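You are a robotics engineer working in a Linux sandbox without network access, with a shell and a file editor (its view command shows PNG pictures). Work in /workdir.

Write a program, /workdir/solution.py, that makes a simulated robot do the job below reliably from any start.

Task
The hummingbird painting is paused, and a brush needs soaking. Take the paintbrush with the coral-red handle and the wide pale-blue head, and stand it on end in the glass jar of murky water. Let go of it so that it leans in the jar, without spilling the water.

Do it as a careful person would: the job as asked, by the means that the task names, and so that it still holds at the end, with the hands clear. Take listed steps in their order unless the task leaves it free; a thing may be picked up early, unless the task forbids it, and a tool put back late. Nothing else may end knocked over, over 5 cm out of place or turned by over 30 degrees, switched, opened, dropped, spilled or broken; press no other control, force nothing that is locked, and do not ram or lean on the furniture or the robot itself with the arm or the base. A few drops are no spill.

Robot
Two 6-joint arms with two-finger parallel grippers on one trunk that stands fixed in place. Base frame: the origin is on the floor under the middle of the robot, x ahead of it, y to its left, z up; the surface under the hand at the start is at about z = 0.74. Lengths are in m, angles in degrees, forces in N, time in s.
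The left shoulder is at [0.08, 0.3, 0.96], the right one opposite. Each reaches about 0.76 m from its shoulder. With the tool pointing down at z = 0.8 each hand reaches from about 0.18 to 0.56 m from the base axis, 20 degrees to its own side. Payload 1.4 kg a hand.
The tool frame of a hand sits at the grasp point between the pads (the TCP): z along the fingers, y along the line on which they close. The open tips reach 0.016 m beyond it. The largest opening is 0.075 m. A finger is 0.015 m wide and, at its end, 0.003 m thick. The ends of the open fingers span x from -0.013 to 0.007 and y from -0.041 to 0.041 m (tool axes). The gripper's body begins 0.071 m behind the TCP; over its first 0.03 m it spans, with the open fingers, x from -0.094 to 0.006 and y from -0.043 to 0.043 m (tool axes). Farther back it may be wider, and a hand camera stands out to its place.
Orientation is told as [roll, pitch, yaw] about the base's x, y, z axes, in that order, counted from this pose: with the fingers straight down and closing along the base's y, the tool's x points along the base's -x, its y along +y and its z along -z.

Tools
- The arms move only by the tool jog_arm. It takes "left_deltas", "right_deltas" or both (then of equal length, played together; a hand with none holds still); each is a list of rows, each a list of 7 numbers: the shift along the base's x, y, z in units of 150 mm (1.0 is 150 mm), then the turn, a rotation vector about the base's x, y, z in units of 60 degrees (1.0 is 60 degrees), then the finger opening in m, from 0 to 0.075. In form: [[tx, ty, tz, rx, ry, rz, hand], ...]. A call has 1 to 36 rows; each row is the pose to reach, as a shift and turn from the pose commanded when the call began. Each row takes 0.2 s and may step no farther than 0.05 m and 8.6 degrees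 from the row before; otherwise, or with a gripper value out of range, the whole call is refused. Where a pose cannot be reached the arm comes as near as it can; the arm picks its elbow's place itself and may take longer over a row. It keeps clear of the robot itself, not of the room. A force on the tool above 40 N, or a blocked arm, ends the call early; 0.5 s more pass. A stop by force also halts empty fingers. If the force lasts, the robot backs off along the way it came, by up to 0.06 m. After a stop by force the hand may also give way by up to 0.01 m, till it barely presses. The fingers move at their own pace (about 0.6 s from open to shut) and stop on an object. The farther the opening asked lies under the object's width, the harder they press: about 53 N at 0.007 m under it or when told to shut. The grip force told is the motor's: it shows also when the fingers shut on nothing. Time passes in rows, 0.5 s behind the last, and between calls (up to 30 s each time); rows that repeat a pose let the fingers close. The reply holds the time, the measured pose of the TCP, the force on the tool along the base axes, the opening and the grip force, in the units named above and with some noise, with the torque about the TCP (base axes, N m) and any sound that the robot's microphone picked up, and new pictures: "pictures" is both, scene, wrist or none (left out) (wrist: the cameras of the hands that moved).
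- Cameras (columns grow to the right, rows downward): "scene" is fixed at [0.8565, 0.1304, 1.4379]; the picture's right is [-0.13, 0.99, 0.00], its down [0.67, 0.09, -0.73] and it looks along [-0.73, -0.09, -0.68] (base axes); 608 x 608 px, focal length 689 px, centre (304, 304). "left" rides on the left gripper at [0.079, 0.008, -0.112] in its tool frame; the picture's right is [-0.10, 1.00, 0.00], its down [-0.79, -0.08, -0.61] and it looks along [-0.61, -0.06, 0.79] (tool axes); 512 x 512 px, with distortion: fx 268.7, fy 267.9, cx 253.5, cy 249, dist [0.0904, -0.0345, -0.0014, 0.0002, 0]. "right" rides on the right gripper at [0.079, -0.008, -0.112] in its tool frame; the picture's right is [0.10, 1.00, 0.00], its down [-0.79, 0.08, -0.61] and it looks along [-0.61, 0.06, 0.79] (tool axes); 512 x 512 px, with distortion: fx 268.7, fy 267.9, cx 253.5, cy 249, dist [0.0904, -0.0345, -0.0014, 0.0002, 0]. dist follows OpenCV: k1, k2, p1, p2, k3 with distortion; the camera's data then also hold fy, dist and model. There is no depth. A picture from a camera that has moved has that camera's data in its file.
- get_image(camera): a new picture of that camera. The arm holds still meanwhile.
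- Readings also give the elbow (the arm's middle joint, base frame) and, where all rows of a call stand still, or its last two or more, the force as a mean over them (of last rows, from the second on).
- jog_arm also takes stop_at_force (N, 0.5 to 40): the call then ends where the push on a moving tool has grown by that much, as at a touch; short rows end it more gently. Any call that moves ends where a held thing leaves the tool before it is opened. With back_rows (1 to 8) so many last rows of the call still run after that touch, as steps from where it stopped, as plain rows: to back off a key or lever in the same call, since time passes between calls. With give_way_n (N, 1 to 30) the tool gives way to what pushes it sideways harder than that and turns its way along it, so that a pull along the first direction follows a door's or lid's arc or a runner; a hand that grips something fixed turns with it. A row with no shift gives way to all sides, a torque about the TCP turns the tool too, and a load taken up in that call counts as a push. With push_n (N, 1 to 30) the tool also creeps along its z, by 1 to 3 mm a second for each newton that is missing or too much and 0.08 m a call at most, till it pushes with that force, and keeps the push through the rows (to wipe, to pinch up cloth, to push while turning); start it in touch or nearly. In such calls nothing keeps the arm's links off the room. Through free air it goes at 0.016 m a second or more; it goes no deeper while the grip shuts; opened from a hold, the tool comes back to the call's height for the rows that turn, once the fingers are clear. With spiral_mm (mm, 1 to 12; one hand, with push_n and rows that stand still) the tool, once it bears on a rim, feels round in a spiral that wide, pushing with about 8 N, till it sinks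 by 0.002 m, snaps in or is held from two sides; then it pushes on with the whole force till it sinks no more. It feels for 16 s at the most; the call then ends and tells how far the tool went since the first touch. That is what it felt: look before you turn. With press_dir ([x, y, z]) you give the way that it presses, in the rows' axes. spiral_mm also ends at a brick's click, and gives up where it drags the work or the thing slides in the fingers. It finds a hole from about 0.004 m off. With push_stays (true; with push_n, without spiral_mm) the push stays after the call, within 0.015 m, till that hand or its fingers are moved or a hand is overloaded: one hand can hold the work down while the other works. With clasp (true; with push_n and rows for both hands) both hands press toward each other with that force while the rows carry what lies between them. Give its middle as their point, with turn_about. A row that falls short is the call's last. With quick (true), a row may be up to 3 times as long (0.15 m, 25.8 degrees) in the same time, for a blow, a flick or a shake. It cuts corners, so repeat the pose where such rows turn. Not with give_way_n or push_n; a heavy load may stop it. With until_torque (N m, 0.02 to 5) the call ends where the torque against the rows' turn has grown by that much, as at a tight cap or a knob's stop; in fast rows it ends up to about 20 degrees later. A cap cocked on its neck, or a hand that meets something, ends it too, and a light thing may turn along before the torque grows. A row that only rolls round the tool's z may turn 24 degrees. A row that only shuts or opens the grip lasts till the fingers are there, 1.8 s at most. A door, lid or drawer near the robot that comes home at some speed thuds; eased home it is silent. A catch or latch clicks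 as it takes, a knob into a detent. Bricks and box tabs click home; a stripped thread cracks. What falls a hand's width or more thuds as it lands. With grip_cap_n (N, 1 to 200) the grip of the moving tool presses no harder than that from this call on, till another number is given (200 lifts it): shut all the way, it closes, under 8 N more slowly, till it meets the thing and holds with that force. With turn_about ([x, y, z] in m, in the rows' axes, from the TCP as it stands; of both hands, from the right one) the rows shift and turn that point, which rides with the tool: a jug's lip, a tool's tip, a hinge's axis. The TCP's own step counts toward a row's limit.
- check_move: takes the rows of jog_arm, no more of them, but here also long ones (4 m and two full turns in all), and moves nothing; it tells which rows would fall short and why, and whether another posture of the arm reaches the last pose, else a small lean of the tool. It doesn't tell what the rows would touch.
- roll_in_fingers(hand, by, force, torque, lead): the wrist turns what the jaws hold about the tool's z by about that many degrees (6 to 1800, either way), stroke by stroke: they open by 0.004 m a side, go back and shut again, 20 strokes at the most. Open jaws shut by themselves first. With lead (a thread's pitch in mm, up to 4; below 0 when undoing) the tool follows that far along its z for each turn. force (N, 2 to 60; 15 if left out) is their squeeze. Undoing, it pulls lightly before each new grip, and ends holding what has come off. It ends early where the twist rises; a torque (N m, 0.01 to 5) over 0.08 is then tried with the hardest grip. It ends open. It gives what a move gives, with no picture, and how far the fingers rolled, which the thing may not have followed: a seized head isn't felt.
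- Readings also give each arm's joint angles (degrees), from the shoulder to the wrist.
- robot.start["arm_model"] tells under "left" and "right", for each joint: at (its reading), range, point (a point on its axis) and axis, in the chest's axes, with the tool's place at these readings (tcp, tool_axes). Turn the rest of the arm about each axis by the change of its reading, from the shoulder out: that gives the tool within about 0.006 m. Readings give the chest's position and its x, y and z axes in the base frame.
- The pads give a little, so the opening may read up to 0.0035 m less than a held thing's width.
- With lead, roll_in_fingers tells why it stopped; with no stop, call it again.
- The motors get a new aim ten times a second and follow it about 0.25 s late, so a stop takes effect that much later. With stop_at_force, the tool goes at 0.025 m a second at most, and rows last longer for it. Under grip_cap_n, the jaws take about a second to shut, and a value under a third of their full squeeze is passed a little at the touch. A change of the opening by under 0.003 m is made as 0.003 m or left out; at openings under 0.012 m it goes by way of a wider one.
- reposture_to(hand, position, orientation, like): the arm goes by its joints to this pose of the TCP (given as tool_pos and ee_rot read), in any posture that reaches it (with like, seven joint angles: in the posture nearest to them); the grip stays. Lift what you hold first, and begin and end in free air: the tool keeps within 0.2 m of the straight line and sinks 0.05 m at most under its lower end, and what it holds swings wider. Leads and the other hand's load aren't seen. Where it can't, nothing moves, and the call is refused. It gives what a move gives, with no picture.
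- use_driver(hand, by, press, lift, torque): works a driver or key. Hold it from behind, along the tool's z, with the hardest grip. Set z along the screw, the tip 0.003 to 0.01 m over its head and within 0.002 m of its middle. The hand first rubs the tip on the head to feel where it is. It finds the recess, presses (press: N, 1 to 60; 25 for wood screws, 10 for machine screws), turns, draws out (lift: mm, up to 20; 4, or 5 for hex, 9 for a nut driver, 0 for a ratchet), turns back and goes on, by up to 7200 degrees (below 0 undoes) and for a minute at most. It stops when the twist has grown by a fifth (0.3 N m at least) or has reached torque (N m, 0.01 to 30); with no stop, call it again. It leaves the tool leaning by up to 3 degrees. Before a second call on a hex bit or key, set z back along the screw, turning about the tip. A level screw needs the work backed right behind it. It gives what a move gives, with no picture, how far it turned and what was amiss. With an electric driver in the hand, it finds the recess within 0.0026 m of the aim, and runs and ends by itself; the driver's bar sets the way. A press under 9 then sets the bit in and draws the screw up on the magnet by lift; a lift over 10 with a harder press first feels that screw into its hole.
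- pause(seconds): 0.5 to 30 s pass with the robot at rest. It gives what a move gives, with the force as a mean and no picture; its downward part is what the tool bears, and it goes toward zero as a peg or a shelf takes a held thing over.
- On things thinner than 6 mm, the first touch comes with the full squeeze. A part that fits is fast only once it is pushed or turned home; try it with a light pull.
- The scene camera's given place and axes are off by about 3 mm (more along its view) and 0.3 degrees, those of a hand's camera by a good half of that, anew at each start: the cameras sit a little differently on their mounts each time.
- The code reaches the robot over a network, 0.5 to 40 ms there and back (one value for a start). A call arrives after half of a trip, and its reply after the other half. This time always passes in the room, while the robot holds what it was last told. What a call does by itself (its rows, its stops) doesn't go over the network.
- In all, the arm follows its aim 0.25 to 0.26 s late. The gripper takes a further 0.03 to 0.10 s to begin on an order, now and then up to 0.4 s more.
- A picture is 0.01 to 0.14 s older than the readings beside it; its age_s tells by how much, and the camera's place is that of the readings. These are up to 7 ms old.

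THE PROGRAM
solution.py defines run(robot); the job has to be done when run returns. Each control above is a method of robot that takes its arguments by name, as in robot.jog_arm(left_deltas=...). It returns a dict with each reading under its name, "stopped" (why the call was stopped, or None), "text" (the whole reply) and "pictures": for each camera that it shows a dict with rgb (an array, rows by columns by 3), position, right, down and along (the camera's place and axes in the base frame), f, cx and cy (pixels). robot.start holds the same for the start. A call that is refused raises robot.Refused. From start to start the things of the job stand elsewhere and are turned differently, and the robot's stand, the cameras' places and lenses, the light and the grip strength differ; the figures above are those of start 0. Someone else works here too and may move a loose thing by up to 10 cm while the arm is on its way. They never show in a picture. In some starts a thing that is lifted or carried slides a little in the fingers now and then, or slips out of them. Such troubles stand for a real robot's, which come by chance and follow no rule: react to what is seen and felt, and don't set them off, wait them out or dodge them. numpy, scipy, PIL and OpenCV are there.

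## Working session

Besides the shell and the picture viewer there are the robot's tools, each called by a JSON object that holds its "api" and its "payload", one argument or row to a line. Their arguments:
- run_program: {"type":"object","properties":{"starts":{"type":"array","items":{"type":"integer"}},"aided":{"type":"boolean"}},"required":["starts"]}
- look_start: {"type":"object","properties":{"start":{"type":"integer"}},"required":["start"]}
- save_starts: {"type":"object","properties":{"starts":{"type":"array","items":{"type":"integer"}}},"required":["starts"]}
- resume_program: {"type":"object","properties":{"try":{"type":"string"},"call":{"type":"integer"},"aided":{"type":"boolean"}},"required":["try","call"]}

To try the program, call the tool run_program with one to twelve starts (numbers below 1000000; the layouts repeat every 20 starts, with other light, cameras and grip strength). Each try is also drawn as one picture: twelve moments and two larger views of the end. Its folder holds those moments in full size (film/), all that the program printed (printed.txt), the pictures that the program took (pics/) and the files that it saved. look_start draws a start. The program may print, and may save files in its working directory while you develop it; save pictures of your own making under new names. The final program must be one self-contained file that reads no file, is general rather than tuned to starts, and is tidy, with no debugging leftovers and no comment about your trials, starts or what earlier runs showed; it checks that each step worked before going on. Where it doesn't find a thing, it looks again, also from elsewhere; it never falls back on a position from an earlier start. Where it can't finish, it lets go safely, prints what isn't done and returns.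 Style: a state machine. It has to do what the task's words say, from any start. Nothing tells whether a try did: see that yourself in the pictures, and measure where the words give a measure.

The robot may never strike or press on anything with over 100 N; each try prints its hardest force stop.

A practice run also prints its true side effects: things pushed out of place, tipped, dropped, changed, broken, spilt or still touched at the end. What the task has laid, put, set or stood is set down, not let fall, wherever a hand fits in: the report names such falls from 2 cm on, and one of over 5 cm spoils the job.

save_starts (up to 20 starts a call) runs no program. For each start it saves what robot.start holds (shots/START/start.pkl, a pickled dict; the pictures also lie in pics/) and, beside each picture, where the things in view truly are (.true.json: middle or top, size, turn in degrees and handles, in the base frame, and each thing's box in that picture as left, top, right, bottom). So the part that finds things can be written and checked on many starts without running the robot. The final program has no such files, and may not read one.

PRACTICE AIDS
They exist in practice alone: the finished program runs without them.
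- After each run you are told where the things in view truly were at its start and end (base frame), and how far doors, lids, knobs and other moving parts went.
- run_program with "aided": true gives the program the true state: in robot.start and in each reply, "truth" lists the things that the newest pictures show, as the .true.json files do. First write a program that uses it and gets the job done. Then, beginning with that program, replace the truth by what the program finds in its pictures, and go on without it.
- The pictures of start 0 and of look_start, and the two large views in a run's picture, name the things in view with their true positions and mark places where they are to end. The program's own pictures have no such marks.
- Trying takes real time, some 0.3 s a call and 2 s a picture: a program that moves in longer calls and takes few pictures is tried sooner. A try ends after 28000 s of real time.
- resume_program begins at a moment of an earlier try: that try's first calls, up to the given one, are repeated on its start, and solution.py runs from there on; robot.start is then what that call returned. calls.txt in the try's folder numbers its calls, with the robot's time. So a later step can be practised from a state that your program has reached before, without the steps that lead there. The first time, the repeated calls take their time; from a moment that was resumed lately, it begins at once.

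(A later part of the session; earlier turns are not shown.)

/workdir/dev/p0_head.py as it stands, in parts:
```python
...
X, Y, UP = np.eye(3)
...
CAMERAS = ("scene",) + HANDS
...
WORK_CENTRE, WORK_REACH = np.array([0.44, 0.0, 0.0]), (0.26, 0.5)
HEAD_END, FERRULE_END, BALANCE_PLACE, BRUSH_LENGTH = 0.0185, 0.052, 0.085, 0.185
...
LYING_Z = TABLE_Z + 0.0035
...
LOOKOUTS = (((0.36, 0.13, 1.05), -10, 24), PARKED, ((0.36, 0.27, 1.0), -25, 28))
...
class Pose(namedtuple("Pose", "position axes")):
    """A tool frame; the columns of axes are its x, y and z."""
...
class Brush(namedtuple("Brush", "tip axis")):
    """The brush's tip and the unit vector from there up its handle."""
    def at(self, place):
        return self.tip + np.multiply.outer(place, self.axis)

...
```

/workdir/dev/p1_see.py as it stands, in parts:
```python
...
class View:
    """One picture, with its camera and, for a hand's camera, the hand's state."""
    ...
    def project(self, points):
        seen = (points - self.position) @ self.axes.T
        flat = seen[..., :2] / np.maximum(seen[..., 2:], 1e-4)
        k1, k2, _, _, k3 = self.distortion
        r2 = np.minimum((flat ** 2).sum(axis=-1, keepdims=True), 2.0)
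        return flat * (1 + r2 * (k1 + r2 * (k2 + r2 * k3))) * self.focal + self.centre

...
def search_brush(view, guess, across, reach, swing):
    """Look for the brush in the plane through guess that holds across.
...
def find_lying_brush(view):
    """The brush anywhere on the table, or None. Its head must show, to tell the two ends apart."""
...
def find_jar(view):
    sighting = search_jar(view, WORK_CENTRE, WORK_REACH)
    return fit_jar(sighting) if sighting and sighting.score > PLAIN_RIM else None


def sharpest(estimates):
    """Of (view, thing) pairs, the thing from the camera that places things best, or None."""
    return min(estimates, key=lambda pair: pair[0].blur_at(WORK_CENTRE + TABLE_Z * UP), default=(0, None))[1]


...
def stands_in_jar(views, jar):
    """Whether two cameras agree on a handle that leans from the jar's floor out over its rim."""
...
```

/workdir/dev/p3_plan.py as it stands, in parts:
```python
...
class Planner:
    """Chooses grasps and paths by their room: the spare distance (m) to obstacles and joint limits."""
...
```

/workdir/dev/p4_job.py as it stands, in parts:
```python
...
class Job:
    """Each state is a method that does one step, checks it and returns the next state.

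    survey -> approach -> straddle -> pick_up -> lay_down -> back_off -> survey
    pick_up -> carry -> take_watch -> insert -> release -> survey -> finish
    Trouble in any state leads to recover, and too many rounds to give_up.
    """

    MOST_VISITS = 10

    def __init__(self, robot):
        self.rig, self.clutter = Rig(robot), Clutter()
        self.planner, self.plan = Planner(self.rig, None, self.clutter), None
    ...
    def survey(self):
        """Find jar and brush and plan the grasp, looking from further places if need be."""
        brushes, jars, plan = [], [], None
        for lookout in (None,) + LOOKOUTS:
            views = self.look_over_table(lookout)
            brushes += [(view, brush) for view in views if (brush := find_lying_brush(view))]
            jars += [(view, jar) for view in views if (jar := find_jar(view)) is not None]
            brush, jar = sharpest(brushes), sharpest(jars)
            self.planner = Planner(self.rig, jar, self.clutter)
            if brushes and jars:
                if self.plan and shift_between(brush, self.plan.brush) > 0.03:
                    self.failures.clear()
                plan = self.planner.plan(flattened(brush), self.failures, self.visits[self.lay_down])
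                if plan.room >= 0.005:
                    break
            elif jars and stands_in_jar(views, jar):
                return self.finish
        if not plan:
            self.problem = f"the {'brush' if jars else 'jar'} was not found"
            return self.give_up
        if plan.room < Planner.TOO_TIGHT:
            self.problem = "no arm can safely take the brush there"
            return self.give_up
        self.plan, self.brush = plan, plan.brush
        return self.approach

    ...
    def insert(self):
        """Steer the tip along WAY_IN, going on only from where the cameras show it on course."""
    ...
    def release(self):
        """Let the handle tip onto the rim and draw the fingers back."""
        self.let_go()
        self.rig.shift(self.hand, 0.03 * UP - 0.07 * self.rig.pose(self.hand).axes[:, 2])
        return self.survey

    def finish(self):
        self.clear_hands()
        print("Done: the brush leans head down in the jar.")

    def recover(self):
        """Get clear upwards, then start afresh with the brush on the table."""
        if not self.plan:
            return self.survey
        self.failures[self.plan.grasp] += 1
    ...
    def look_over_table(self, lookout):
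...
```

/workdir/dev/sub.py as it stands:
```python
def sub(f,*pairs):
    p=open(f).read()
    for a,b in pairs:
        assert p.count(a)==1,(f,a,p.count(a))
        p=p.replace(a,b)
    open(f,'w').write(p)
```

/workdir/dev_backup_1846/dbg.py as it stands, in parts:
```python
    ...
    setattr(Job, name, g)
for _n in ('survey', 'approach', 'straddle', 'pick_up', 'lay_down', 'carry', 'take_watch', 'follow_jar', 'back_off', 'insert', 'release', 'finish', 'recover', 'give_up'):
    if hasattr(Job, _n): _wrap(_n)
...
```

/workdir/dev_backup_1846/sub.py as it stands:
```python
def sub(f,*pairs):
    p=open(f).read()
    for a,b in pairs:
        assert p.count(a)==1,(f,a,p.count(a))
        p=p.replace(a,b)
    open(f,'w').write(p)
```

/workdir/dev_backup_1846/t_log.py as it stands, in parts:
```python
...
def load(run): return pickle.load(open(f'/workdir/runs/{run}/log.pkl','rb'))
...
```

{"api": "run_program", "payload": {
  "starts": [100,101,102,103,104,105,106,107,108,109],
  "aided": false
}}

```text
start 100: the program ran to its end; ended at 162 s after 108 calls; force stops 0; side effects: none; picture: runs/013_start100/film.png
truly, at the start (base frame, m): wide paintbrush middle [0.299, -0.116, 0.744], turned 97.0 degrees; water jar middle [0.475, -0.09, 0.787], turned -178.0 degrees; bottle cap middle [0.515, -0.263, 0.857], turned -95.0 degrees; pot lid middle [0.522, 0.325, 0.787], turned -90.0 degrees; pot lid middle [0.525, 0.23, 0.787], turned -90.0 degrees; bottle of green paint middle [0.515, -0.263, 0.801], turned -95.0 degrees; pot of white paint middle [0.522, 0.325, 0.765], turned -90.0 degrees; pot of red paint middle [0.525, 0.23, 0.765], turned -90.0 degrees; bottle of orange paint middle [0.508, -0.33, 0.801], turned -100.0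 degrees; bottle of yellow paint middle [0.505, -0.395, 0.801], turned -80.0 degrees; pot lid middle [0.615, 0.22, 0.787], turned -90.0 degrees; pot of purple paint middle [0.615, 0.22, 0.765], turned -90.0 degrees; sponge middle [0.64, 0.38, 0.756]
truly, at the end (base frame, m): wide paintbrush middle [0.488, -0.101, 0.82], turned 137.0 degrees; water jar middle [0.475, -0.09, 0.787], turned -178.0 degrees; bottle cap middle [0.505, -0.395, 0.857], turned -80.0 degrees; bottle cap middle [0.508, -0.33, 0.857], turned -100.0 degrees; bottle cap middle [0.515, -0.263, 0.857], turned -95.0 degrees; bottle of yellow paint middle [0.505, -0.395, 0.801], turned -80.0 degrees; bottle cap middle [0.562, -0.385, 0.857], turned -70.0 degrees; bottle of orange paint middle [0.508, -0.33, 0.801], turned -100.0 degrees; bottle of green paint middle [0.515, -0.263, 0.801], turned -95.0 degrees; pot lid middle [0.522, 0.325, 0.787], turned -90.0 degrees; bottle of blue paint middle [0.562, -0.385, 0.801], turned -70.0 degrees; pot of white paint middle [0.522, 0.325, 0.765], turned -90.0 degrees; pot lid middle [0.525, 0.23, 0.787], turned -90.0 degrees; turntable plate middle [0.57, -0.58, 0.787], turned to -0.0 degrees (shut 0.0, open 360.0); pot of red paint middle [0.525, 0.23, 0.765], turned -90.0 degrees; painting turntable middle [0.57, -0.58, 0.76], turned 0.0 degrees
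truly, parts that move: turntable plate turns from 0 (shut) to 360 (open) degrees: -0 at the start, -0 to -0 on the way, -0 at the end
Done: the brush leans head down in the jar.

start 101: the program ran to its end; ended at 153 s after 128 calls; force stops 0; side effects: none; picture: runs/013_start101/film.png
truly, at the start (base frame, m): wide paintbrush middle [0.507, -0.043, 0.744], turned 68.0 degrees; water jar middle [0.516, 0.122, 0.787], turned 37.0 degrees; bottle cap middle [0.565, -0.263, 0.857], turned -95.0 degrees; bottle cap middle [0.558, -0.33, 0.857], turned -100.0 degrees; bottle of green paint middle [0.565, -0.263, 0.801], turned -95.0 degrees; pot lid middle [0.575, 0.23, 0.787], turned -90.0 degrees; pot of red paint middle [0.575, 0.23, 0.765], turned -90.0 degrees; bottle of orange paint middle [0.558, -0.33, 0.801], turned -100.0 degrees; bottle cap middle [0.555, -0.395, 0.857], turned -80.0 degrees
truly, at the end (base frame, m): wide paintbrush middle [0.533, 0.118, 0.82], turned 161.0 degrees; water jar middle [0.516, 0.122, 0.787], turned 37.0 degrees; bottle cap middle [0.555, -0.395, 0.857], turned -80.0 degrees; bottle cap middle [0.558, -0.33, 0.857], turned -100.0 degrees; bottle of yellow paint middle [0.555, -0.395, 0.801], turned -80.0 degrees; bottle cap middle [0.565, -0.263, 0.857], turned -95.0 degrees; bottle cap middle [0.612, -0.385, 0.857], turned -70.0 degrees; bottle of orange paint middle [0.558, -0.33, 0.801], turned -100.0 degrees; pot lid middle [0.572, 0.325, 0.787], turned -90.0 degrees; bottle of green paint middle [0.565, -0.263, 0.801], turned -95.0 degrees; bottle of blue paint middle [0.612, -0.385, 0.801], turned -70.0 degrees; pot of white paint middle [0.572, 0.325, 0.765], turned -90.0 degrees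; pot lid middle [0.575, 0.23, 0.787], turned -90.0 degrees; turntable plate middle [0.62, -0.58, 0.787], turned to -0.0 degrees (shut 0.0, open 360.0); pot of red paint middle [0.575, 0.23, 0.765], turned -90.0 degrees
truly, parts that move: turntable plate turns from 0 (shut) to 360 (open) degrees: -0 at the start, -0 to -0 on the way, -0 at the end
Done: the brush leans head down in the jar.

start 102: the program ran to its end; ended at 163 s after 137 calls; force stops 0; side effects: none; picture: runs/013_start102/film.png
truly, at the start (base frame, m): wide paintbrush middle [0.465, -0.245, 0.744], turned 84.0 degrees; water jar middle [0.519, 0.154, 0.787], turned 167.0 degrees; bottle cap middle [0.565, -0.213, 0.857], turned -95.0 degrees; bottle cap middle [0.558, -0.28, 0.857], turned -100.0 degrees; bottle cap middle [0.555, -0.345, 0.857], turned -80.0 degrees; bottle of green paint middle [0.565, -0.213, 0.801], turned -95.0 degrees; bottle of orange paint middle [0.558, -0.28, 0.801], turned -100.0 degrees; bottle of yellow paint middle [0.555, -0.345, 0.801], turned -80.0 degrees; bottle cap middle [0.612, -0.335, 0.857], turned -70.0 degrees; bottle of blue paint middle [0.612, -0.335, 0.801], turned -70.0 degrees; pot lid middle [0.575, 0.28, 0.787], turned -90.0 degrees
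truly, at the end (base frame, m): wide paintbrush middle [0.536, 0.152, 0.821], turned 165.0 degrees; water jar middle [0.519, 0.154, 0.787], turned 167.0 degrees; bottle cap middle [0.555, -0.345, 0.857], turned -80.0 degrees; bottle cap middle [0.558, -0.28, 0.857], turned -100.0 degrees; bottle of yellow paint middle [0.555, -0.345, 0.801], turned -80.0 degrees; bottle cap middle [0.612, -0.335, 0.857], turned -70.0 degrees; pot lid middle [0.572, 0.375, 0.787], turned -90.0 degrees; bottle cap middle [0.565, -0.213, 0.857], turned -95.0 degrees; bottle of orange paint middle [0.558, -0.28, 0.801], turned -100.0 degrees; pot of white paint middle [0.572, 0.375, 0.765], turned -90.0 degrees; pot lid middle [0.575, 0.28, 0.787], turned -90.0 degrees; bottle of blue paint middle [0.612, -0.335, 0.801], turned -70.0 degrees; bottle of green paint middle [0.565, -0.213, 0.801], turned -95.0 degrees; pot of red paint middle [0.575, 0.28, 0.765], turned -90.0 degrees; turntable plate middle [0.62, -0.53, 0.787], turned to -0.0 degrees (shut 0.0, open 360.0); painting turntable middle [0.62, -0.53, 0.76], turned 0.0 degrees
truly, parts that move: turntable plate turns from 0 (shut) to 360 (open) degrees: -0 at the start, -0 to -0 on the way, -0 at the end
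Done: the brush leans head down in the jar.

start 103: the program ran to its end; ended at 119 s after 85 calls; force stops 0; side effects: none; picture: runs/013_start103/film.png
truly, at the start (base frame, m): wide paintbrush middle [0.293, 0.0, 0.744], turned 28.0 degrees; water jar middle [0.501, 0.138, 0.787], turned 102.0 degrees; bottle cap middle [0.508, -0.28, 0.857], turned -100.0 degrees; bottle cap middle [0.505, -0.345, 0.857], turned -80.0 degrees; bottle of orange paint middle [0.508, -0.28, 0.801], turned -100.0 degrees; bottle cap middle [0.515, -0.213, 0.857], turned -95.0 degrees; bottle of yellow paint middle [0.505, -0.345, 0.801], turned -80.0 degrees; bottle of green paint middle [0.515, -0.213, 0.801], turned -95.0 degrees; bottle of blue paint middle [0.562, -0.335, 0.801], turned -70.0 degrees; turntable plate middle [0.57, -0.53, 0.787], turned to -0.0 degrees (shut 0.0, open 360.0); painting turntable middle [0.57, -0.53, 0.76], turned 0.0 degrees; pot lid middle [0.525, 0.28, 0.787], turned -90.0 degrees; pot of red paint middle [0.525, 0.28, 0.765], turned -90.0 degrees; pot lid middle [0.522, 0.375, 0.787], turned -90.0 degrees; pot of white paint middle [0.522, 0.375, 0.765], turned -90.0 degrees; spare tub lid middle [0.77, -0.37, 0.745], turned 0.0 degrees
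truly, at the end (base frame, m): wide paintbrush middle [0.517, 0.131, 0.821], turned 158.0 degrees; water jar middle [0.501, 0.138, 0.787], turned 102.0 degrees; bottle cap middle [0.505, -0.345, 0.857], turned -80.0 degrees; bottle cap middle [0.508, -0.28, 0.857], turned -100.0 degrees; bottle of yellow paint middle [0.505, -0.345, 0.801], turned -80.0 degrees; bottle cap middle [0.562, -0.335, 0.857], turned -70.0 degrees; pot lid middle [0.522, 0.375, 0.787], turned -90.0 degrees; bottle cap middle [0.515, -0.213, 0.857], turned -95.0 degrees; bottle of orange paint middle [0.508, -0.28, 0.801], turned -100.0 degrees; pot of white paint middle [0.522, 0.375, 0.765], turned -90.0 degrees; pot lid middle [0.525, 0.28, 0.787], turned -90.0 degrees; bottle of blue paint middle [0.562, -0.335, 0.801], turned -70.0 degrees; pot of red paint middle [0.525, 0.28, 0.765], turned -90.0 degrees; turntable plate middle [0.57, -0.53, 0.787], turned to -0.0 degrees (shut 0.0, open 360.0); bottle of green paint middle [0.515, -0.213, 0.801], turned -95.0 degrees; painting turntable middle [0.57, -0.53, 0.76], turned 0.0 degrees
truly, parts that move: turntable plate turns from 0 (shut) to 360 (open) degrees: -0 at the start, -0 to -0 on the way, -0 at the end
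Done: the brush leans head down in the jar.

start 104: the program ran to its end; ended at 119 s after 104 calls; force stops 0; side effects: none; picture: runs/013_start104/film.png
truly, at the start (base frame, m): wide paintbrush middle [0.436, -0.169, 0.744], turned -165.0 degrees; water jar middle [0.48, 0.016, 0.787], turned 110.0 degrees; bottle cap middle [0.515, -0.263, 0.857], turned -95.0 degrees; bottle cap middle [0.508, -0.33, 0.857], turned -100.0 degrees; bottle cap middle [0.505, -0.395, 0.857], turned -80.0 degrees; bottle of green paint middle [0.515, -0.263, 0.801], turned -95.0 degrees; bottle of orange paint middle [0.508, -0.33, 0.801], turned -100.0 degrees; bottle cap middle [0.562, -0.385, 0.857], turned -70.0 degrees; bottle of yellow paint middle [0.505, -0.395, 0.801], turned -80.0 degrees; bottle of blue paint middle [0.562, -0.385, 0.801], turned -70.0 degrees; pot lid middle [0.525, 0.23, 0.787], turned -90.0 degrees; pot of red paint middle [0.525, 0.23, 0.765], turned -90.0 degrees; pot lid middle [0.522, 0.325, 0.787], turned -90.0 degrees
truly, at the end (base frame, m): wide paintbrush middle [0.494, 0.025, 0.82], turned -147.0 degrees; water jar middle [0.48, 0.016, 0.787], turned 110.0 degrees; bottle cap middle [0.505, -0.395, 0.857], turned -80.0 degrees; bottle cap middle [0.508, -0.33, 0.857], turned -100.0 degrees; bottle of yellow paint middle [0.505, -0.395, 0.801], turned -80.0 degrees; bottle cap middle [0.515, -0.263, 0.857], turned -95.0 degrees; bottle cap middle [0.562, -0.385, 0.857], turned -70.0 degrees; bottle of orange paint middle [0.508, -0.33, 0.801], turned -100.0 degrees; pot lid middle [0.522, 0.325, 0.787], turned -90.0 degrees; bottle of green paint middle [0.515, -0.263, 0.801], turned -95.0 degrees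; bottle of blue paint middle [0.562, -0.385, 0.801], turned -70.0 degrees; pot of white paint middle [0.522, 0.325, 0.765], turned -90.0 degrees; pot lid middle [0.525, 0.23, 0.787], turned -90.0 degrees; turntable plate middle [0.57, -0.58, 0.787], turned to -0.0 degrees (shut 0.0, open 360.0); pot of red paint middle [0.525, 0.23, 0.765], turned -90.0 degrees; painting turntable middle [0.57, -0.58, 0.76], turned 0.0 degrees
truly, parts that move: turntable plate turns from 0 (shut) to 360 (open) degrees: -0 at the start, -0 to -0 on the way, -0 at the end
Done: the brush leans head down in the jar.

start 105: the program ran to its end; ended at 104 s after 88 calls; force stops 0; side effects: none; picture: runs/013_start105/film.png
truly, at the start (base frame, m): wide paintbrush middle [0.34, -0.085, 0.744], turned 83.0 degrees; water jar middle [0.5, 0.192, 0.787], turned 176.0 degrees; bottle cap middle [0.515, -0.163, 0.857], turned -95.0 degrees; bottle cap middle [0.508, -0.23, 0.857], turned -100.0 degrees; bottle of green paint middle [0.515, -0.163, 0.801], turned -95.0 degrees; bottle cap middle [0.505, -0.295, 0.857], turned -80.0 degrees; bottle of orange paint middle [0.508, -0.23, 0.801], turned -100.0 degrees; pot lid middle [0.525, 0.33, 0.787], turned -90.0 degrees; pot of red paint middle [0.525, 0.33, 0.765], turned -90.0 degrees; bottle of yellow paint middle [0.505, -0.295, 0.801], turned -80.0 degrees; bottle cap middle [0.562, -0.285, 0.857], turned -70.0 degrees; pot lid middle [0.522, 0.425, 0.787], turned -90.0 degrees; bottle of blue paint middle [0.562, -0.285, 0.801], turned -70.0 degrees; pot lid middle [0.615, 0.32, 0.787], turned -90.0 degrees; pot of white paint middle [0.522, 0.425, 0.765], turned -90.0 degrees; bare clay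 hummingbird middle [0.623, 0.08, 0.764], turned -160.0 degrees
truly, at the end (base frame, m): wide paintbrush middle [0.517, 0.191, 0.821], turned 162.0 degrees; water jar middle [0.5, 0.192, 0.787], turned 176.0 degrees; bottle cap middle [0.505, -0.295, 0.857], turned -80.0 degrees; pot lid middle [0.522, 0.425, 0.787], turned -90.0 degrees; bottle cap middle [0.508, -0.23, 0.857], turned -100.0 degrees; bottle of yellow paint middle [0.505, -0.295, 0.801], turned -80.0 degrees; pot lid middle [0.525, 0.33, 0.787], turned -90.0 degrees; bottle cap middle [0.562, -0.285, 0.857], turned -70.0 degrees; pot of white paint middle [0.522, 0.425, 0.765], turned -90.0 degrees; pot of red paint middle [0.525, 0.33, 0.765], turned -90.0 degrees; bottle of orange paint middle [0.508, -0.23, 0.801], turned -100.0 degrees; turntable plate middle [0.57, -0.48, 0.787], turned to -0.0 degrees (shut 0.0, open 360.0); bottle cap middle [0.515, -0.163, 0.857], turned -95.0 degrees; bottle of blue paint middle [0.562, -0.285, 0.801], turned -70.0 degrees; painting turntable middle [0.57, -0.48, 0.76], turned 0.0 degrees; pot lid middle [0.615, 0.32, 0.787], turned -90.0 degrees
truly, parts that move: turntable plate turns from 0 (shut) to 360 (open) degrees: -0 at the start, -0 to -0 on the way, -0 at the end
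Done: the brush leans head down in the jar.

start 106: the program ran to its end; ended at 145 s after 113 calls; force stops 0; side effects: none; picture: runs/013_start106/film.png
truly, at the start (base frame, m): wide paintbrush middle [0.445, -0.062, 0.744], turned -97.0 degrees; water jar middle [0.602, 0.148, 0.787], turned 168.0 degrees; bottle cap middle [0.505, -0.345, 0.857], turned -80.0 degrees; bottle cap middle [0.508, -0.28, 0.857], turned -100.0 degrees; bottle of yellow paint middle [0.505, -0.345, 0.801], turned -80.0 degrees; bottle cap middle [0.562, -0.335, 0.857], turned -70.0 degrees; pot lid middle [0.525, 0.28, 0.787], turned -90.0 degrees; bottle of orange paint middle [0.508, -0.28, 0.801], turned -100.0 degrees; pot of red paint middle [0.525, 0.28, 0.765], turned -90.0 degrees; bottle cap middle [0.515, -0.213, 0.857], turned -95.0 degrees; turntable plate middle [0.57, -0.53, 0.787], turned to -0.0 degrees (shut 0.0, open 360.0); bottle of blue paint middle [0.562, -0.335, 0.801], turned -70.0 degrees; pot lid middle [0.522, 0.375, 0.787], turned -90.0 degrees; used-up paint tub middle [0.5, -0.655, 0.755], turned 20.0 degrees; bottle of green paint middle [0.515, -0.213, 0.801], turned -95.0 degrees; painting turntable middle [0.57, -0.53, 0.76], turned 0.0 degrees
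truly, at the end (base frame, m): wide paintbrush middle [0.619, 0.146, 0.821], turned 167.0 degrees; water jar middle [0.602, 0.148, 0.787], turned 168.0 degrees; bottle cap middle [0.505, -0.345, 0.857], turned -80.0 degrees; bottle cap middle [0.508, -0.28, 0.857], turned -100.0 degrees; bottle of yellow paint middle [0.505, -0.345, 0.801], turned -80.0 degrees; bottle cap middle [0.562, -0.335, 0.857], turned -70.0 degrees; pot lid middle [0.522, 0.375, 0.787], turned -90.0 degrees; bottle cap middle [0.515, -0.213, 0.857], turned -95.0 degrees; bottle of orange paint middle [0.508, -0.28, 0.801], turned -100.0 degrees; pot of white paint middle [0.522, 0.375, 0.765], turned -90.0 degrees; bottle of blue paint middle [0.562, -0.335, 0.801], turned -70.0 degrees; pot lid middle [0.525, 0.28, 0.787], turned -90.0 degrees; turntable plate middle [0.57, -0.53, 0.787], turned to -0.0 degrees (shut 0.0, open 360.0); bottle of green paint middle [0.515, -0.213, 0.801], turned -95.0 degrees; pot of red paint middle [0.525, 0.28, 0.765], turned -90.0 degrees; painting turntable middle [0.57, -0.53, 0.76], turned 0.0 degrees
truly, parts that move: turntable plate turns from 0 (shut) to 360 (open) degrees: -0 at the start, -0 to -0 on the way, -0 at the end
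Done: the brush leans head down in the jar.

start 107: the program ran to its end; ended at 89 s after 75 calls; force stops 0; side effects: none; picture: runs/013_start107/film.png
truly, at the start (base frame, m): wide paintbrush middle [0.421, -0.143, 0.744], turned -113.0 degrees; water jar middle [0.536, 0.021, 0.787], turned 132.0 degrees; bottle cap middle [0.558, -0.28, 0.857], turned -100.0 degrees; bottle cap middle [0.565, -0.213, 0.857], turned -95.0 degrees; bottle cap middle [0.555, -0.345, 0.857], turned -80.0 degrees; bottle of orange paint middle [0.558, -0.28, 0.801], turned -100.0 degrees; bottle of green paint middle [0.565, -0.213, 0.801], turned -95.0 degrees; bottle of yellow paint middle [0.555, -0.345, 0.801], turned -80.0 degrees; bottle cap middle [0.612, -0.335, 0.857], turned -70.0 degrees; bottle of blue paint middle [0.612, -0.335, 0.801], turned -70.0 degrees; pot lid middle [0.575, 0.28, 0.787], turned -90.0 degrees
truly, at the end (base frame, m): wide paintbrush middle [0.548, 0.033, 0.821], turned -141.0 degrees; water jar middle [0.536, 0.021, 0.787], turned 132.0 degrees; bottle cap middle [0.555, -0.345, 0.857], turned -80.0 degrees; bottle cap middle [0.558, -0.28, 0.857], turned -100.0 degrees; bottle of yellow paint middle [0.555, -0.345, 0.801], turned -80.0 degrees; pot lid middle [0.572, 0.375, 0.787], turned -90.0 degrees; bottle cap middle [0.612, -0.335, 0.857], turned -70.0 degrees; bottle cap middle [0.565, -0.213, 0.857], turned -95.0 degrees; bottle of orange paint middle [0.558, -0.28, 0.801], turned -100.0 degrees; pot of white paint middle [0.572, 0.375, 0.765], turned -90.0 degrees; pot lid middle [0.575, 0.28, 0.787], turned -90.0 degrees; bottle of blue paint middle [0.612, -0.335, 0.801], turned -70.0 degrees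; pot of red paint middle [0.575, 0.28, 0.765], turned -90.0 degrees; bottle of green paint middle [0.565, -0.213, 0.801], turned -95.0 degrees; turntable plate middle [0.62, -0.53, 0.787], turned to -0.0 degrees (shut 0.0, open 360.0); painting turntable middle [0.62, -0.53, 0.76], turned 0.0 degrees
truly, parts that move: turntable plate turns from 0 (shut) to 360 (open) degrees: -0 at the start, -0 to -0 on the way, -0 at the end
Done: the brush leans head down in the jar.

start 108: the program ran to its end; ended at 170 s after 128 calls; force stops 0; side effects: none; picture: runs/013_start108/film.png
truly, at the start (base frame, m): wide paintbrush middle [0.362, 0.029, 0.744], turned -19.0 degrees; water jar middle [0.598, 0.162, 0.787], turned 6.0 degrees; bottle cap middle [0.558, -0.28, 0.857], turned -100.0 degrees; bottle cap middle [0.555, -0.345, 0.857], turned -80.0 degrees; bottle of orange paint middle [0.558, -0.28, 0.801], turned -100.0 degrees; bottle of yellow paint middle [0.555, -0.345, 0.801], turned -80.0 degrees; bottle cap middle [0.565, -0.213, 0.857], turned -95.0 degrees; bottle of green paint middle [0.565, -0.213, 0.801], turned -95.0 degrees; bottle of blue paint middle [0.612, -0.335, 0.801], turned -70.0 degrees; turntable plate middle [0.62, -0.53, 0.787], turned to -0.0 degrees (shut 0.0, open 360.0); painting turntable middle [0.62, -0.53, 0.76], turned 0.0 degrees; pot lid middle [0.575, 0.28, 0.787], turned -90.0 degrees; pot lid middle [0.572, 0.375, 0.787], turned -90.0 degrees; pot of red paint middle [0.575, 0.28, 0.765], turned -90.0 degrees; pot of white paint middle [0.572, 0.375, 0.765], turned -90.0 degrees; pot lid middle [0.665, 0.27, 0.787], turned -90.0 degrees
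truly, at the end (base frame, m): wide paintbrush middle [0.614, 0.156, 0.82], turned 163.0 degrees; water jar middle [0.598, 0.162, 0.787], turned 7.0 degrees; bottle cap middle [0.555, -0.345, 0.857], turned -80.0 degrees; bottle cap middle [0.558, -0.28, 0.857], turned -100.0 degrees; bottle of yellow paint middle [0.555, -0.345, 0.801], turned -80.0 degrees; bottle cap middle [0.612, -0.335, 0.857], turned -70.0 degrees; pot lid middle [0.572, 0.375, 0.787], turned -90.0 degrees; bottle cap middle [0.565, -0.213, 0.857], turned -95.0 degrees; bottle of orange paint middle [0.558, -0.28, 0.801], turned -100.0 degrees; pot of white paint middle [0.572, 0.375, 0.765], turned -90.0 degrees; pot lid middle [0.575, 0.28, 0.787], turned -90.0 degrees; bottle of blue paint middle [0.612, -0.335, 0.801], turned -70.0 degrees; bottle of green paint middle [0.565, -0.213, 0.801], turned -95.0 degrees; pot of red paint middle [0.575, 0.28, 0.765], turned -90.0 degrees; turntable plate middle [0.62, -0.53, 0.787], turned to -0.0 degrees (shut 0.0, open 360.0); painting turntable middle [0.62, -0.53, 0.76], turned 0.0 degrees
truly, parts that move: turntable plate turns from 0 (shut) to 360 (open) degrees: -0 at the start, -0 to -0 on the way, -0 at the end
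Not done: the brush is not seen standing in the jar; no arm can safely take the brush there.

start 109: the program ran to its end; ended at 176 s after 163 calls; force stops 0; side effects: none; picture: runs/013_start109/film.png
truly, at the start (base frame, m): wide paintbrush middle [0.43, -0.15, 0.744], turned 70.0 degrees; water jar middle [0.527, 0.153, 0.787], turned 10.0 degrees; bottle cap middle [0.505, -0.345, 0.857], turned -80.0 degrees; bottle cap middle [0.508, -0.28, 0.857], turned -100.0 degrees; bottle of yellow paint middle [0.505, -0.345, 0.801], turned -80.0 degrees; pot lid middle [0.525, 0.28, 0.787], turned -90.0 degrees; bottle cap middle [0.562, -0.335, 0.857], turned -70.0 degrees; bottle of orange paint middle [0.508, -0.28, 0.801], turned -100.0 degrees; pot of red paint middle [0.525, 0.28, 0.765], turned -90.0 degrees; bottle cap middle [0.515, -0.213, 0.857], turned -95.0 degrees; turntable plate middle [0.57, -0.53, 0.787], turned to -0.0 degrees (shut 0.0, open 360.0); bottle of blue paint middle [0.562, -0.335, 0.801], turned -70.0 degrees; pot lid middle [0.522, 0.375, 0.787], turned -90.0 degrees; used-up paint tub middle [0.5, -0.655, 0.755], turned 20.0 degrees; pot of white paint middle [0.522, 0.375, 0.765], turned -90.0 degrees; bottle of green paint middle [0.515, -0.213, 0.801], turned -95.0 degrees
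truly, at the end (base frame, m): wide paintbrush middle [0.544, 0.149, 0.82], turned 164.0 degrees; water jar middle [0.527, 0.153, 0.787], turned 10.0 degrees; bottle cap middle [0.505, -0.345, 0.857], turned -80.0 degrees; bottle cap middle [0.508, -0.28, 0.857], turned -100.0 degrees; bottle of yellow paint middle [0.505, -0.345, 0.801], turned -80.0 degrees; bottle cap middle [0.562, -0.335, 0.857], turned -70.0 degrees; pot lid middle [0.522, 0.375, 0.787], turned -90.0 degrees; bottle cap middle [0.515, -0.213, 0.857], turned -95.0 degrees; bottle of orange paint middle [0.508, -0.28, 0.801], turned -100.0 degrees; pot of white paint middle [0.522, 0.375, 0.765], turned -90.0 degrees; pot lid middle [0.525, 0.28, 0.787], turned -90.0 degrees; bottle of blue paint middle [0.562, -0.335, 0.801], turned -70.0 degrees; bottle of green paint middle [0.515, -0.213, 0.801], turned -95.0 degrees; turntable plate middle [0.57, -0.53, 0.787], turned to -0.0 degrees (shut 0.0, open 360.0); pot of red paint middle [0.525, 0.28, 0.765], turned -90.0 degrees; painting turntable middle [0.57, -0.53, 0.76], turned 0.0 degrees
truly, parts that move: turntable plate turns from 0 (shut) to 360 (open) degrees: -0 at the start, -0 to -0 on the way, -0 at the end
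Done: the brush leans head down in the jar.
```

View /workdir/runs/013_start108/film.png

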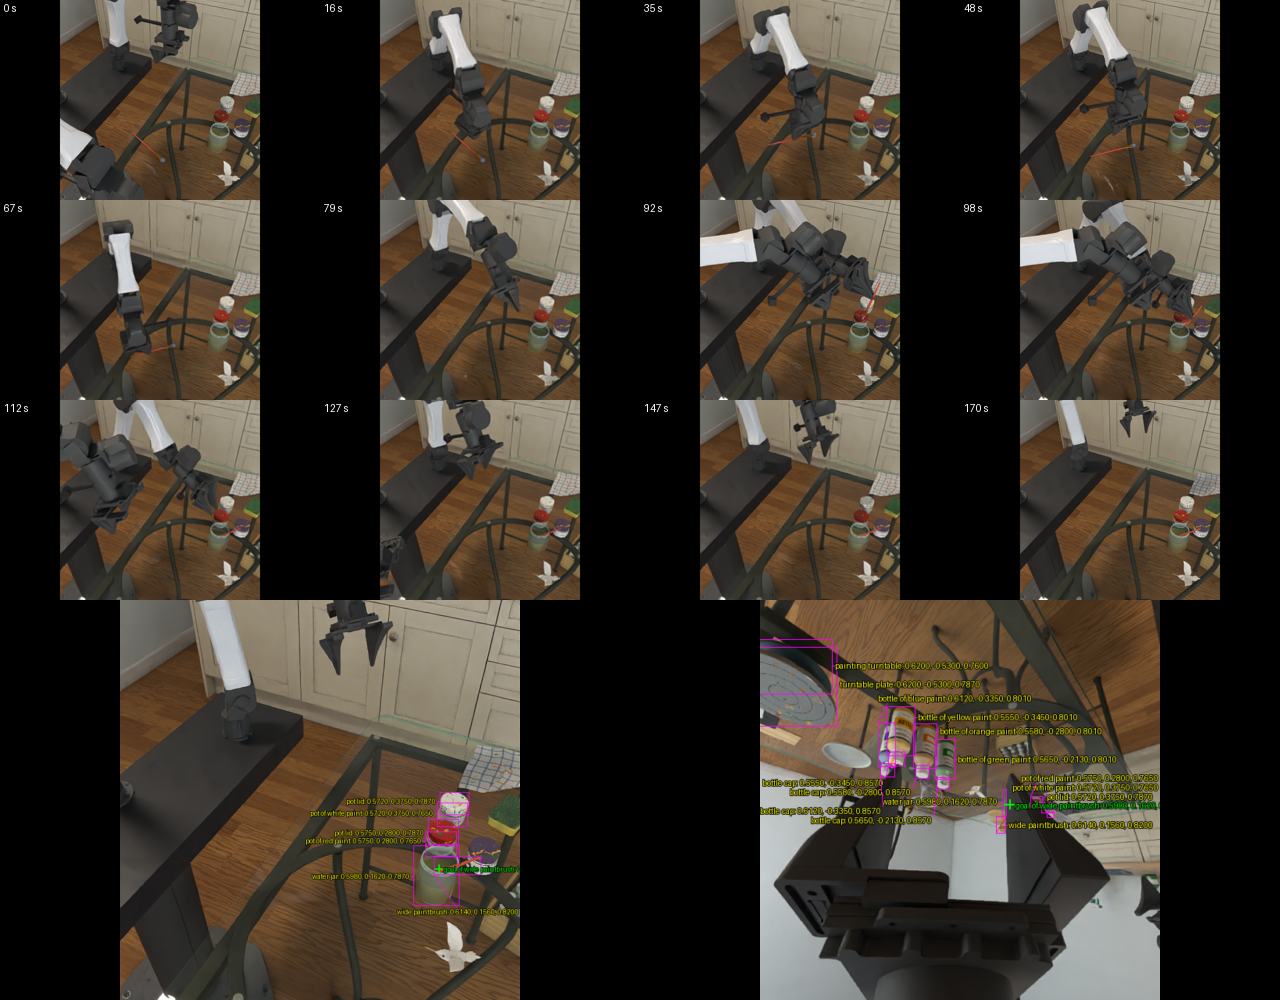

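```bash
cd /workdir; cp solution.py dev/solution_013.py; ls runs/013_start108 runs/013_start108/pics | tail -50; tail -45 runs/013_start108/calls.txt | cut -c1-200; cat $(ls runs/013_start108/pics/*.json | tail -1)
```

```text
093_right.json
093_right.png
095_scene.json
095_scene.png
096_left.json
096_left.png
097_right.json
097_right.png
100_scene.json
100_scene.png
101_left.json
101_left.png
102_right.json
102_right.png
104_scene.json
104_scene.png
105_left.json
105_left.png
106_right.json
106_right.png
108_scene.json
108_scene.png
109_left.json
109_left.png
110_right.json
110_right.png
115_scene.json
115_scene.png
116_left.json
116_left.png
117_right.json
117_right.png
123_scene.json
123_scene.png
124_left.json
124_left.png
125_right.json
125_right.png
132_scene.json
132_scene.png
133_left.json
133_left.png
134_right.json
134_right.png
140_scene.json
140_scene.png
141_left.json
141_left.png
142_right.json
142_right.png
84 94.0 s get_image
85 95.6 s jog_arm
86 96.3 s jog_arm
87 96.4 s get_image
88 96.4 s get_image
89 96.5 s get_image
90 98.0 s jog_arm
91 98.0 s get_image
92 98.1 s get_image
93 98.1 s get_image
94 99.5 s jog_arm
95 99.6 s get_image
96 99.6 s get_image
97 99.7 s get_image
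98 101.2 s jog_arm
99 101.9 s jog_arm
100 102.9 s jog_arm
101 104.6 s jog_arm
102 104.6 s get_image
103 104.7 s get_image
104 104.7 s get_image
105 112.0 s jog_arm
106 117.1 s jog_arm
107 119.3 s jog_arm
108 119.3 s get_image
109 119.3 s get_image
110 119.4 s get_image
111 127.5 s jog_arm
112 130.8 s jog_arm
113 135.8 s jog_arm
114 139.1 s jog_arm
115 139.1 s get_image
116 139.2 s get_image
117 139.2 s get_image
118 147.4 s jog_arm
119 148.6 s jog_arm
120 153.5 s jog_arm
121 154.7 s jog_arm
122 154.7 s get_image
123 154.7 s get_image
124 154.8 s get_image
125 162.6 s jog_arm
126 163.5 s jog_arm
127 168.4 s jog_arm
128 169.6 s jog_arm
{"position": [0.2525, -0.3281, 1.0622], "right": [-0.5026, 0.8635, -0.0429], "down": [0.3365, 0.241, 0.9103], "along": [0.7964, 0.4431, -0.4117], "f": 268.7, "cx": 253.5, "cy": 249.0, "fy": 267.9, "dist": [0.0904, -0.0345, -0.0014, 0.0002, 0], "model": "radial", "age_s": 0.028}
```

```bash
cd /workdir && cat > dev/t_pics.py <<'E'
import sys, json, glob, os, numpy as np, cv2
sys.path.insert(0,'/workdir')
src=''.join(open('/workdir/dev/'+f).read() for f in ('p0_head.py','p1_see.py','p2_arm.py','p3_plan.py','p4_job.py'))
exec(src)
def tool_of(name,pic):
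    s=1 if name=='left' else -1
    # camera axes in tool frame
    C=np.array([[-0.10*s,1,0],[-0.79,-0.08*s,-0.61],[-0.61,-0.06*s,0.79]]); u,_,vt=np.linalg.svd(C); C=u@vt
    B=np.array([pic[k] for k in ('right','down','along')]); R=B.T@C
    return Pose(np.array(pic['position'])-R@np.array([0.079,0.008*s,-0.112]),R)
def view_of(path,opening=0.075):
    pic=json.load(open(path[:-4]+'.json')); pic['rgb']=cv2.imread(path)[...,::-1].copy()
    name=path[:-4].split('_')[-1]
    return View(name,pic) if name=='scene' else View(name,pic,tool_of(name,pic),opening)
def pics(run): return sorted(glob.glob('/workdir/runs/%s/pics/*.png'%run))
if __name__=='__main__':
    P=pics(sys.argv[1])[-int(sys.argv[2]):]
    for i in range(0,len(P),3):
        vs=[view_of(p) for p in P[i:i+3]]; jars=[]
        for p,v in zip(P[i:i+3],vs):
            s=search_brush(v,Brush(WORK_CENTRE+LYING_Z*UP-FERRULE_END*X,X),Y,WORK_REACH,180); b=find_lying_brush(v); j=find_jar(v)
            if j is not None: jars.append((v,j))
            print(os.path.basename(p),'score',s and round(s.score,2),s and HEAD_END in s.marks.places,'brush',b and (b.tip.round(3),b.axis.round(2)),'jar',None if j is None else j.round(3))
        print('  stands',jars and stands_in_jar(vs,sharpest(jars)))
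E
python3 dev/t_pics.py 013_start108 12
```

```text
115_scene.png score 1.27 True brush (array([0.704, 0.34 , 0.743]), array([-0.63, -0.78,  0.  ])) jar [0.597 0.161 0.834]
116_left.png score 0.86 False brush None jar None
117_right.png score 0.99 False brush None jar [0.599 0.164 0.834]
  stands True
123_scene.png score 1.27 True brush (array([0.703, 0.34 , 0.743]), array([-0.62, -0.78,  0.  ])) jar [0.597 0.161 0.834]
124_left.png score 0.93 False brush None jar [0.595 0.169 0.834]
125_right.png score 0.91 False brush None jar None
  stands True
132_scene.png score 1.3 True brush (array([0.704, 0.34 , 0.743]), array([-0.63, -0.78,  0.  ])) jar [0.597 0.161 0.834]
133_left.png score 0.74 False brush None jar None
134_right.png score None None brush None jar None
  stands False
140_scene.png score 1.29 True brush (array([0.704, 0.34 , 0.743]), array([-0.63, -0.78,  0.  ])) jar [0.597 0.161 0.834]
141_left.png score 0.99 False brush None jar None
142_right.png score None None brush None jar None
  stands True
```

```bash
cd /workdir && python3 - <<'E'
import sys; sys.path.insert(0,'dev')
from t_pics import *
v=view_of('runs/013_start108/pics/115_scene.png'); b=find_lying_brush(v)
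im=v.rgb[...,::-1].copy(); k=5; x0,y0=430,330
im=cv2.resize(im[y0:y0+160,x0:x0+178],None,fx=k,fy=k,interpolation=cv2.INTER_CUBIC)
for pl in (0,HEAD_END,FERRULE_END,BRUSH_LENGTH):
    p=(v.project(b.at(pl))-(x0,y0)+.5)*k; cv2.circle(im,p.astype(int),5,(0,255,255),1)
cv2.imwrite('/tmp/a.png',im)
E
```

```text
(no output)
```

View /tmp/a.png

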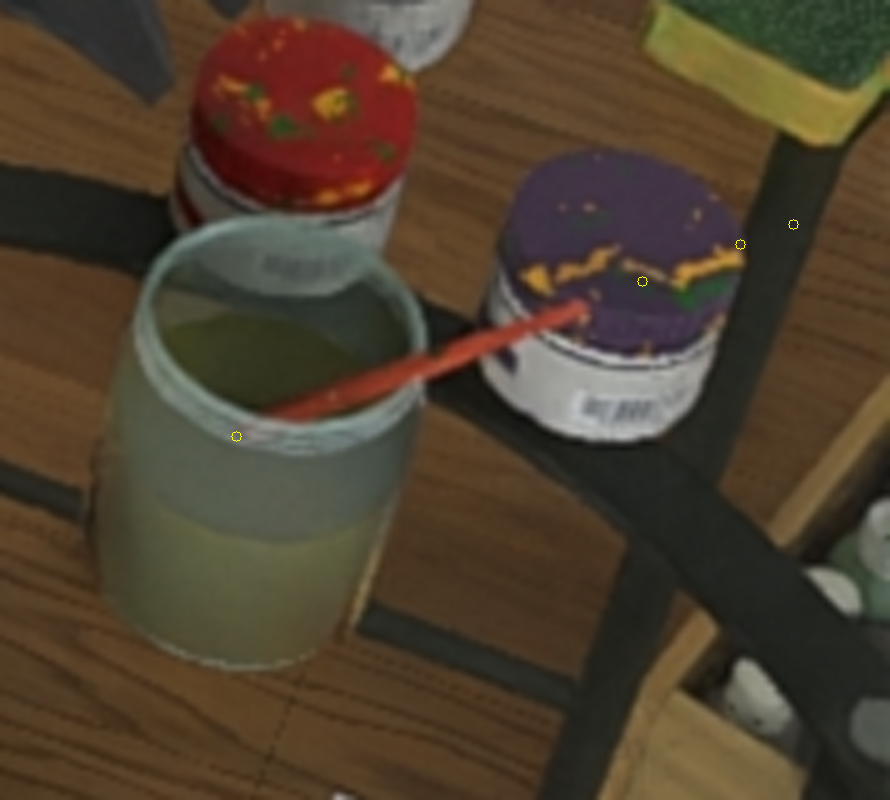

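```bash
cd /workdir/dev && python3 - <<'E'
from sub import sub
sub('p4_job.py',
("release -> survey -> finish","release -> inspect -> finish"),
("""            brushes += [(view, brush) for view in views if (brush := find_lying_brush(view))]
            jars += [(view, jar) for view in views if (jar := find_jar(view)) is not None]
            brush, jar = sharpest(brushes), sharpest(jars)
            self.planner = Planner(self.rig, jar, self.clutter)
            if brushes and jars:
""","""            brushes += [(view, brush) for view in views if (brush := find_lying_brush(view))]
            jars += [(view, jar) for view in views if (jar := find_jar(view)) is not None]
            brush, jar = sharpest(brushes), sharpest(jars)
            self.planner = Planner(self.rig, jar, self.clutter)
            if jars and self.visits[self.carry] and stands_in_jar(views, jar):
                return self.finish
            if brushes and jars:
"""),
("""            elif jars and stands_in_jar(views, jar):
                return self.finish
""",""),
("""axes[:, 2])
        return self.survey

""",'''axes[:, 2])
        return self.inspect

    def inspect(self):
        """See that the brush stays leaning in the jar, looking from further places if need be."""
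        for lookout in (None,) + LOOKOUTS:
            if stands_in_jar(self.look_over_table(lookout), self.planner.jar):
                return self.finish
        return self.survey

'''))
sub('dbg.py',("'release', 'finish'","'release', 'inspect', 'finish'"))
E
cat > t_stand.py <<'E'
import sys; sys.path.insert(0,'/workdir/dev')
from t_pics import *
from multiprocessing import Pool
def job(run):
    P=pics(run); out=[]; jar=None
    for i,p in enumerate(P[:-2]):
        if p.endswith('scene.png') and P[i+1].endswith('left.png') and P[i+2].endswith('right.png') or i==0:
            tri=sorted(P[i:i+3],key=lambda q:CAMERAS.index(q[:-4].split('_')[-1]))
            vs=[view_of(q) for q in tri]
            if jar is None: jar=sharpest([(v,j) for v in vs if (j:=find_jar(v)) is not None])
            if jar is not None: out.append('%s%s'%(os.path.basename(p)[:3],'+' if stands_in_jar(vs,jar) else '-'))
    return run+' '+' '.join(out)+'  last '+os.path.basename(P[-1])
if __name__=='__main__':
    runs=[os.path.basename(r) for g in sys.argv[1:] for r in sorted(glob.glob('/workdir/runs/'+g))]
    with Pool(4) as p:
        for l in p.imap(job,runs): print(l,flush=True)
E
cd .. && nproc && time python3 dev/t_stand.py '013_*'
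```

```text
2
013_start100 007- 026- 035- 044- 053- 092- 096- 100- 105- 109- 116+  last 118_right.png
013_start101 000- 001- 007- 026- 067- 111- 116- 121- 126- 130+ 137+  last 139_right.png
013_start102 000- 001- 029- 078- 121- 127- 132+ 136- 140- 147+  last 149_right.png
013_start103 000- 001- 007- 025- 070- 074- 079- 084- 090+  last 092_right.png
013_start104 000- 001- 053- 089- 093- 098- 102- 109+  last 111_right.png
013_start105 000- 001- 020- 064- 070- 075+ 080+ 084+ 091+  last 093_right.png
013_start106 000- 001- 055- 096- 101- 106- 110- 114- 121+  last 123_right.png
013_start107 000- 001- 007- 050- 055- 060- 065- 069- 077+  last 079_right.png
013_start108 000- 001- 051- 091- 095- 100- 104- 108- 115+ 123+ 132- 140+  last 142_right.png
013_start109 000- 001- 020- 056- 106- 149- 154- 160- 165+ 169+ 176+  last 178_right.png
real	0m11.129s
user	0m20.289s
sys	0m1.007s
```

```bash
cd /workdir && python3 dev/t_stand.py '008_*' '009_*' '010_*' '012_*' 2>&1 | cut -c1-230; python3 - <<'E'
import sys; sys.path.insert(0,'dev')
from t_pics import *
import pickle
n=0;fp=[]
for s in range(40):
    st=pickle.load(open('shots/%d/start.pkl'%s,'rb'))
    vs=[View(k,p) if k=='scene' else View(k,p,tool_of(k,p),0.075) for k,p in st['pictures'].items()]
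    jar=sharpest([(v,j) for v in vs if (j:=find_jar(v)) is not None])
    if jar is not None:
        n+=1
        if stands_in_jar(vs,jar): fp.append(s)
print(n,fp)
E
```

```text
008_start1 000- 001- 057- 065- 081- 090- 140- 147- 187- 192- 197- 201- 205+ 211+ 225+ 233- 240+  last 242_right.png
008_start10 000- 001- 007- 016- 025- 077- 085- 094- 102- 147- 154- 162- 170- 217- 224- 232- 239- 284- 290- 297- 304- 347- 353- 360- 367- 406- 412- 419- 426- 473- 479- 486- 493- 539- 545- 552- 559- 606- 612- 619- 626- 670- 676- 683
008_start11 000- 001- 007- 059- 099- 103- 107- 111- 117+ 125+ 140+ 148- 156-  last 158_right.png
008_start12 000- 001- 050- 091- 095- 099- 103+ 109+ 126+ 135- 143+  last 145_right.png
008_start2 000- 001- 009- 064- 108- 119- 123- 128- 132- 136+ 142+ 149+ 163+ 171- 179+  last 181_right.png
008_start3 000- 001- 017- 060- 064- 068- 072- 078+ 086+ 101+ 110- 118+  last 120_right.png
008_start5 000- 001- 054- 100- 105- 110- 114- 119- 124+ 130+ 138+ 153+ 161- 169+  last 171_right.png
008_start7 000- 001- 007- 016- 025- 039- 047- 056- 065- 114- 121- 129- 137- 149- 156- 163- 171- 179- 196- 204- 212- 219- 232- 239- 246- 253- 270- 277- 284- 291- 307- 314- 321- 328- 374- 378- 382- 388- 393- 400+ 412+ 419- 426-  las
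008_start8 000- 001- 007- 016- 025- 076- 084- 093- 101- 140- 145- 150- 154+ 158- 164+ 178+ 186- 193+  last 195_right.png
008_start9 000- 001- 051- 059- 077- 113- 119- 123- 127- 131+ 136+ 142+ 157+ 165- 173+  last 175_right.png
009_start10 000- 001- 037- 042- 047- 052- 056- 064+ 081+ 090- 098+  last 100_right.png
009_start13 000- 001- 020- 058- 064- 069- 073- 077- 081+ 088- 096+ 111+ 120- 128-  last 130_right.png
009_start14 000- 001- 043- 047- 051- 056- 060- 069+ 077+ 086- 095+ 110+ 119- 127+  last 129_right.png
009_start15 000- 001- 007- 016- 025- 066- 072- 077- 081- 088+ 104+ 113- 121-  last 123_right.png
009_start16 000- 001- 015- 034- 042- 098- 140- 145- 150- 155- 159+ 166+ 180+ 188- 195+  last 197_right.png
009_start17 000- 001- 006- 010- 014- 018- 022- 026- 082- 118- 123- 128- 132- 136+ 143+ 151+ 165+ 173- 181+  last 183_right.png
009_start18 000- 001- 041- 045- 049- 053+ 061+ 070+ 085+ 094- 102+  last 104_right.png
009_start19 000- 001- 052- 091- 095- 100- 104- 111+ 127+ 135- 143-  last 145_right.png
009_start7 000- 001- 037- 085- 126- 130- 136- 141- 147+ 162+ 170- 178-  last 180_right.png
010_start20 000- 001- 020- 053- 058- 063- 068- 072+ 080+  last 082_right.png
010_start21 000- 001- 049- 093- 098- 103- 108- 112+ 118+  last 120_right.png
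010_start22 000- 001- 007- 063- 104- 108- 112- 117- 121+ 128+  last 130_right.png
010_start23 000- 001- 020- 029- 038- 047- 093- 098- 102- 107- 112- 116- 122+  last 124_right.png
010_start24 000- 001- 007- 016- 025- 067- 073- 078- 083- 087- 094+  last 096_right.png
010_start25 000- 001- 053- 093+ 097- 102- 107+ 111+ 118+  last 120_right.png
010_start26 000- 001- 051- 095- 100- 105- 110- 114- 121+  last 123_right.png
010_start29 000- 001- 007- 026- 035- 044- 053- 109- 145- 180- 184- 189- 193- 200+  last 202_right.png
010_start31 000- 001- 056- 092- 096- 102- 117- 163- 208- 253- 299- 342- 385- 430-  last 454_left.png
010_start34 000- 001- 055- 100- 105- 110- 115- 119- 126- 134+  last 136_right.png
010_start36 000- 001- 047- 090- 094- 098- 103- 107+ 114+  last 116_right.png
010_start37 000- 001- 051- 060- 069- 078- 118- 123- 128- 132- 136- 143+  last 145_right.png
012_start21 000- 001- 031- 077- 122- 133- 138- 143- 148- 152+ 159+  last 161_right.png
012_start24 000- 001- 007- 016- 025- 044- 081- 092- 096- 101- 106- 111- 115- 122+  last 124_right.png
012_start27 000- 001- 041- 052- 058- 063- 068- 072- 080+  last 082_right.png
012_start32 000- 001- 019- 067- 108- 140- 173- 178- 183- 188- 192+ 199+  last 201_right.png
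40 []
```

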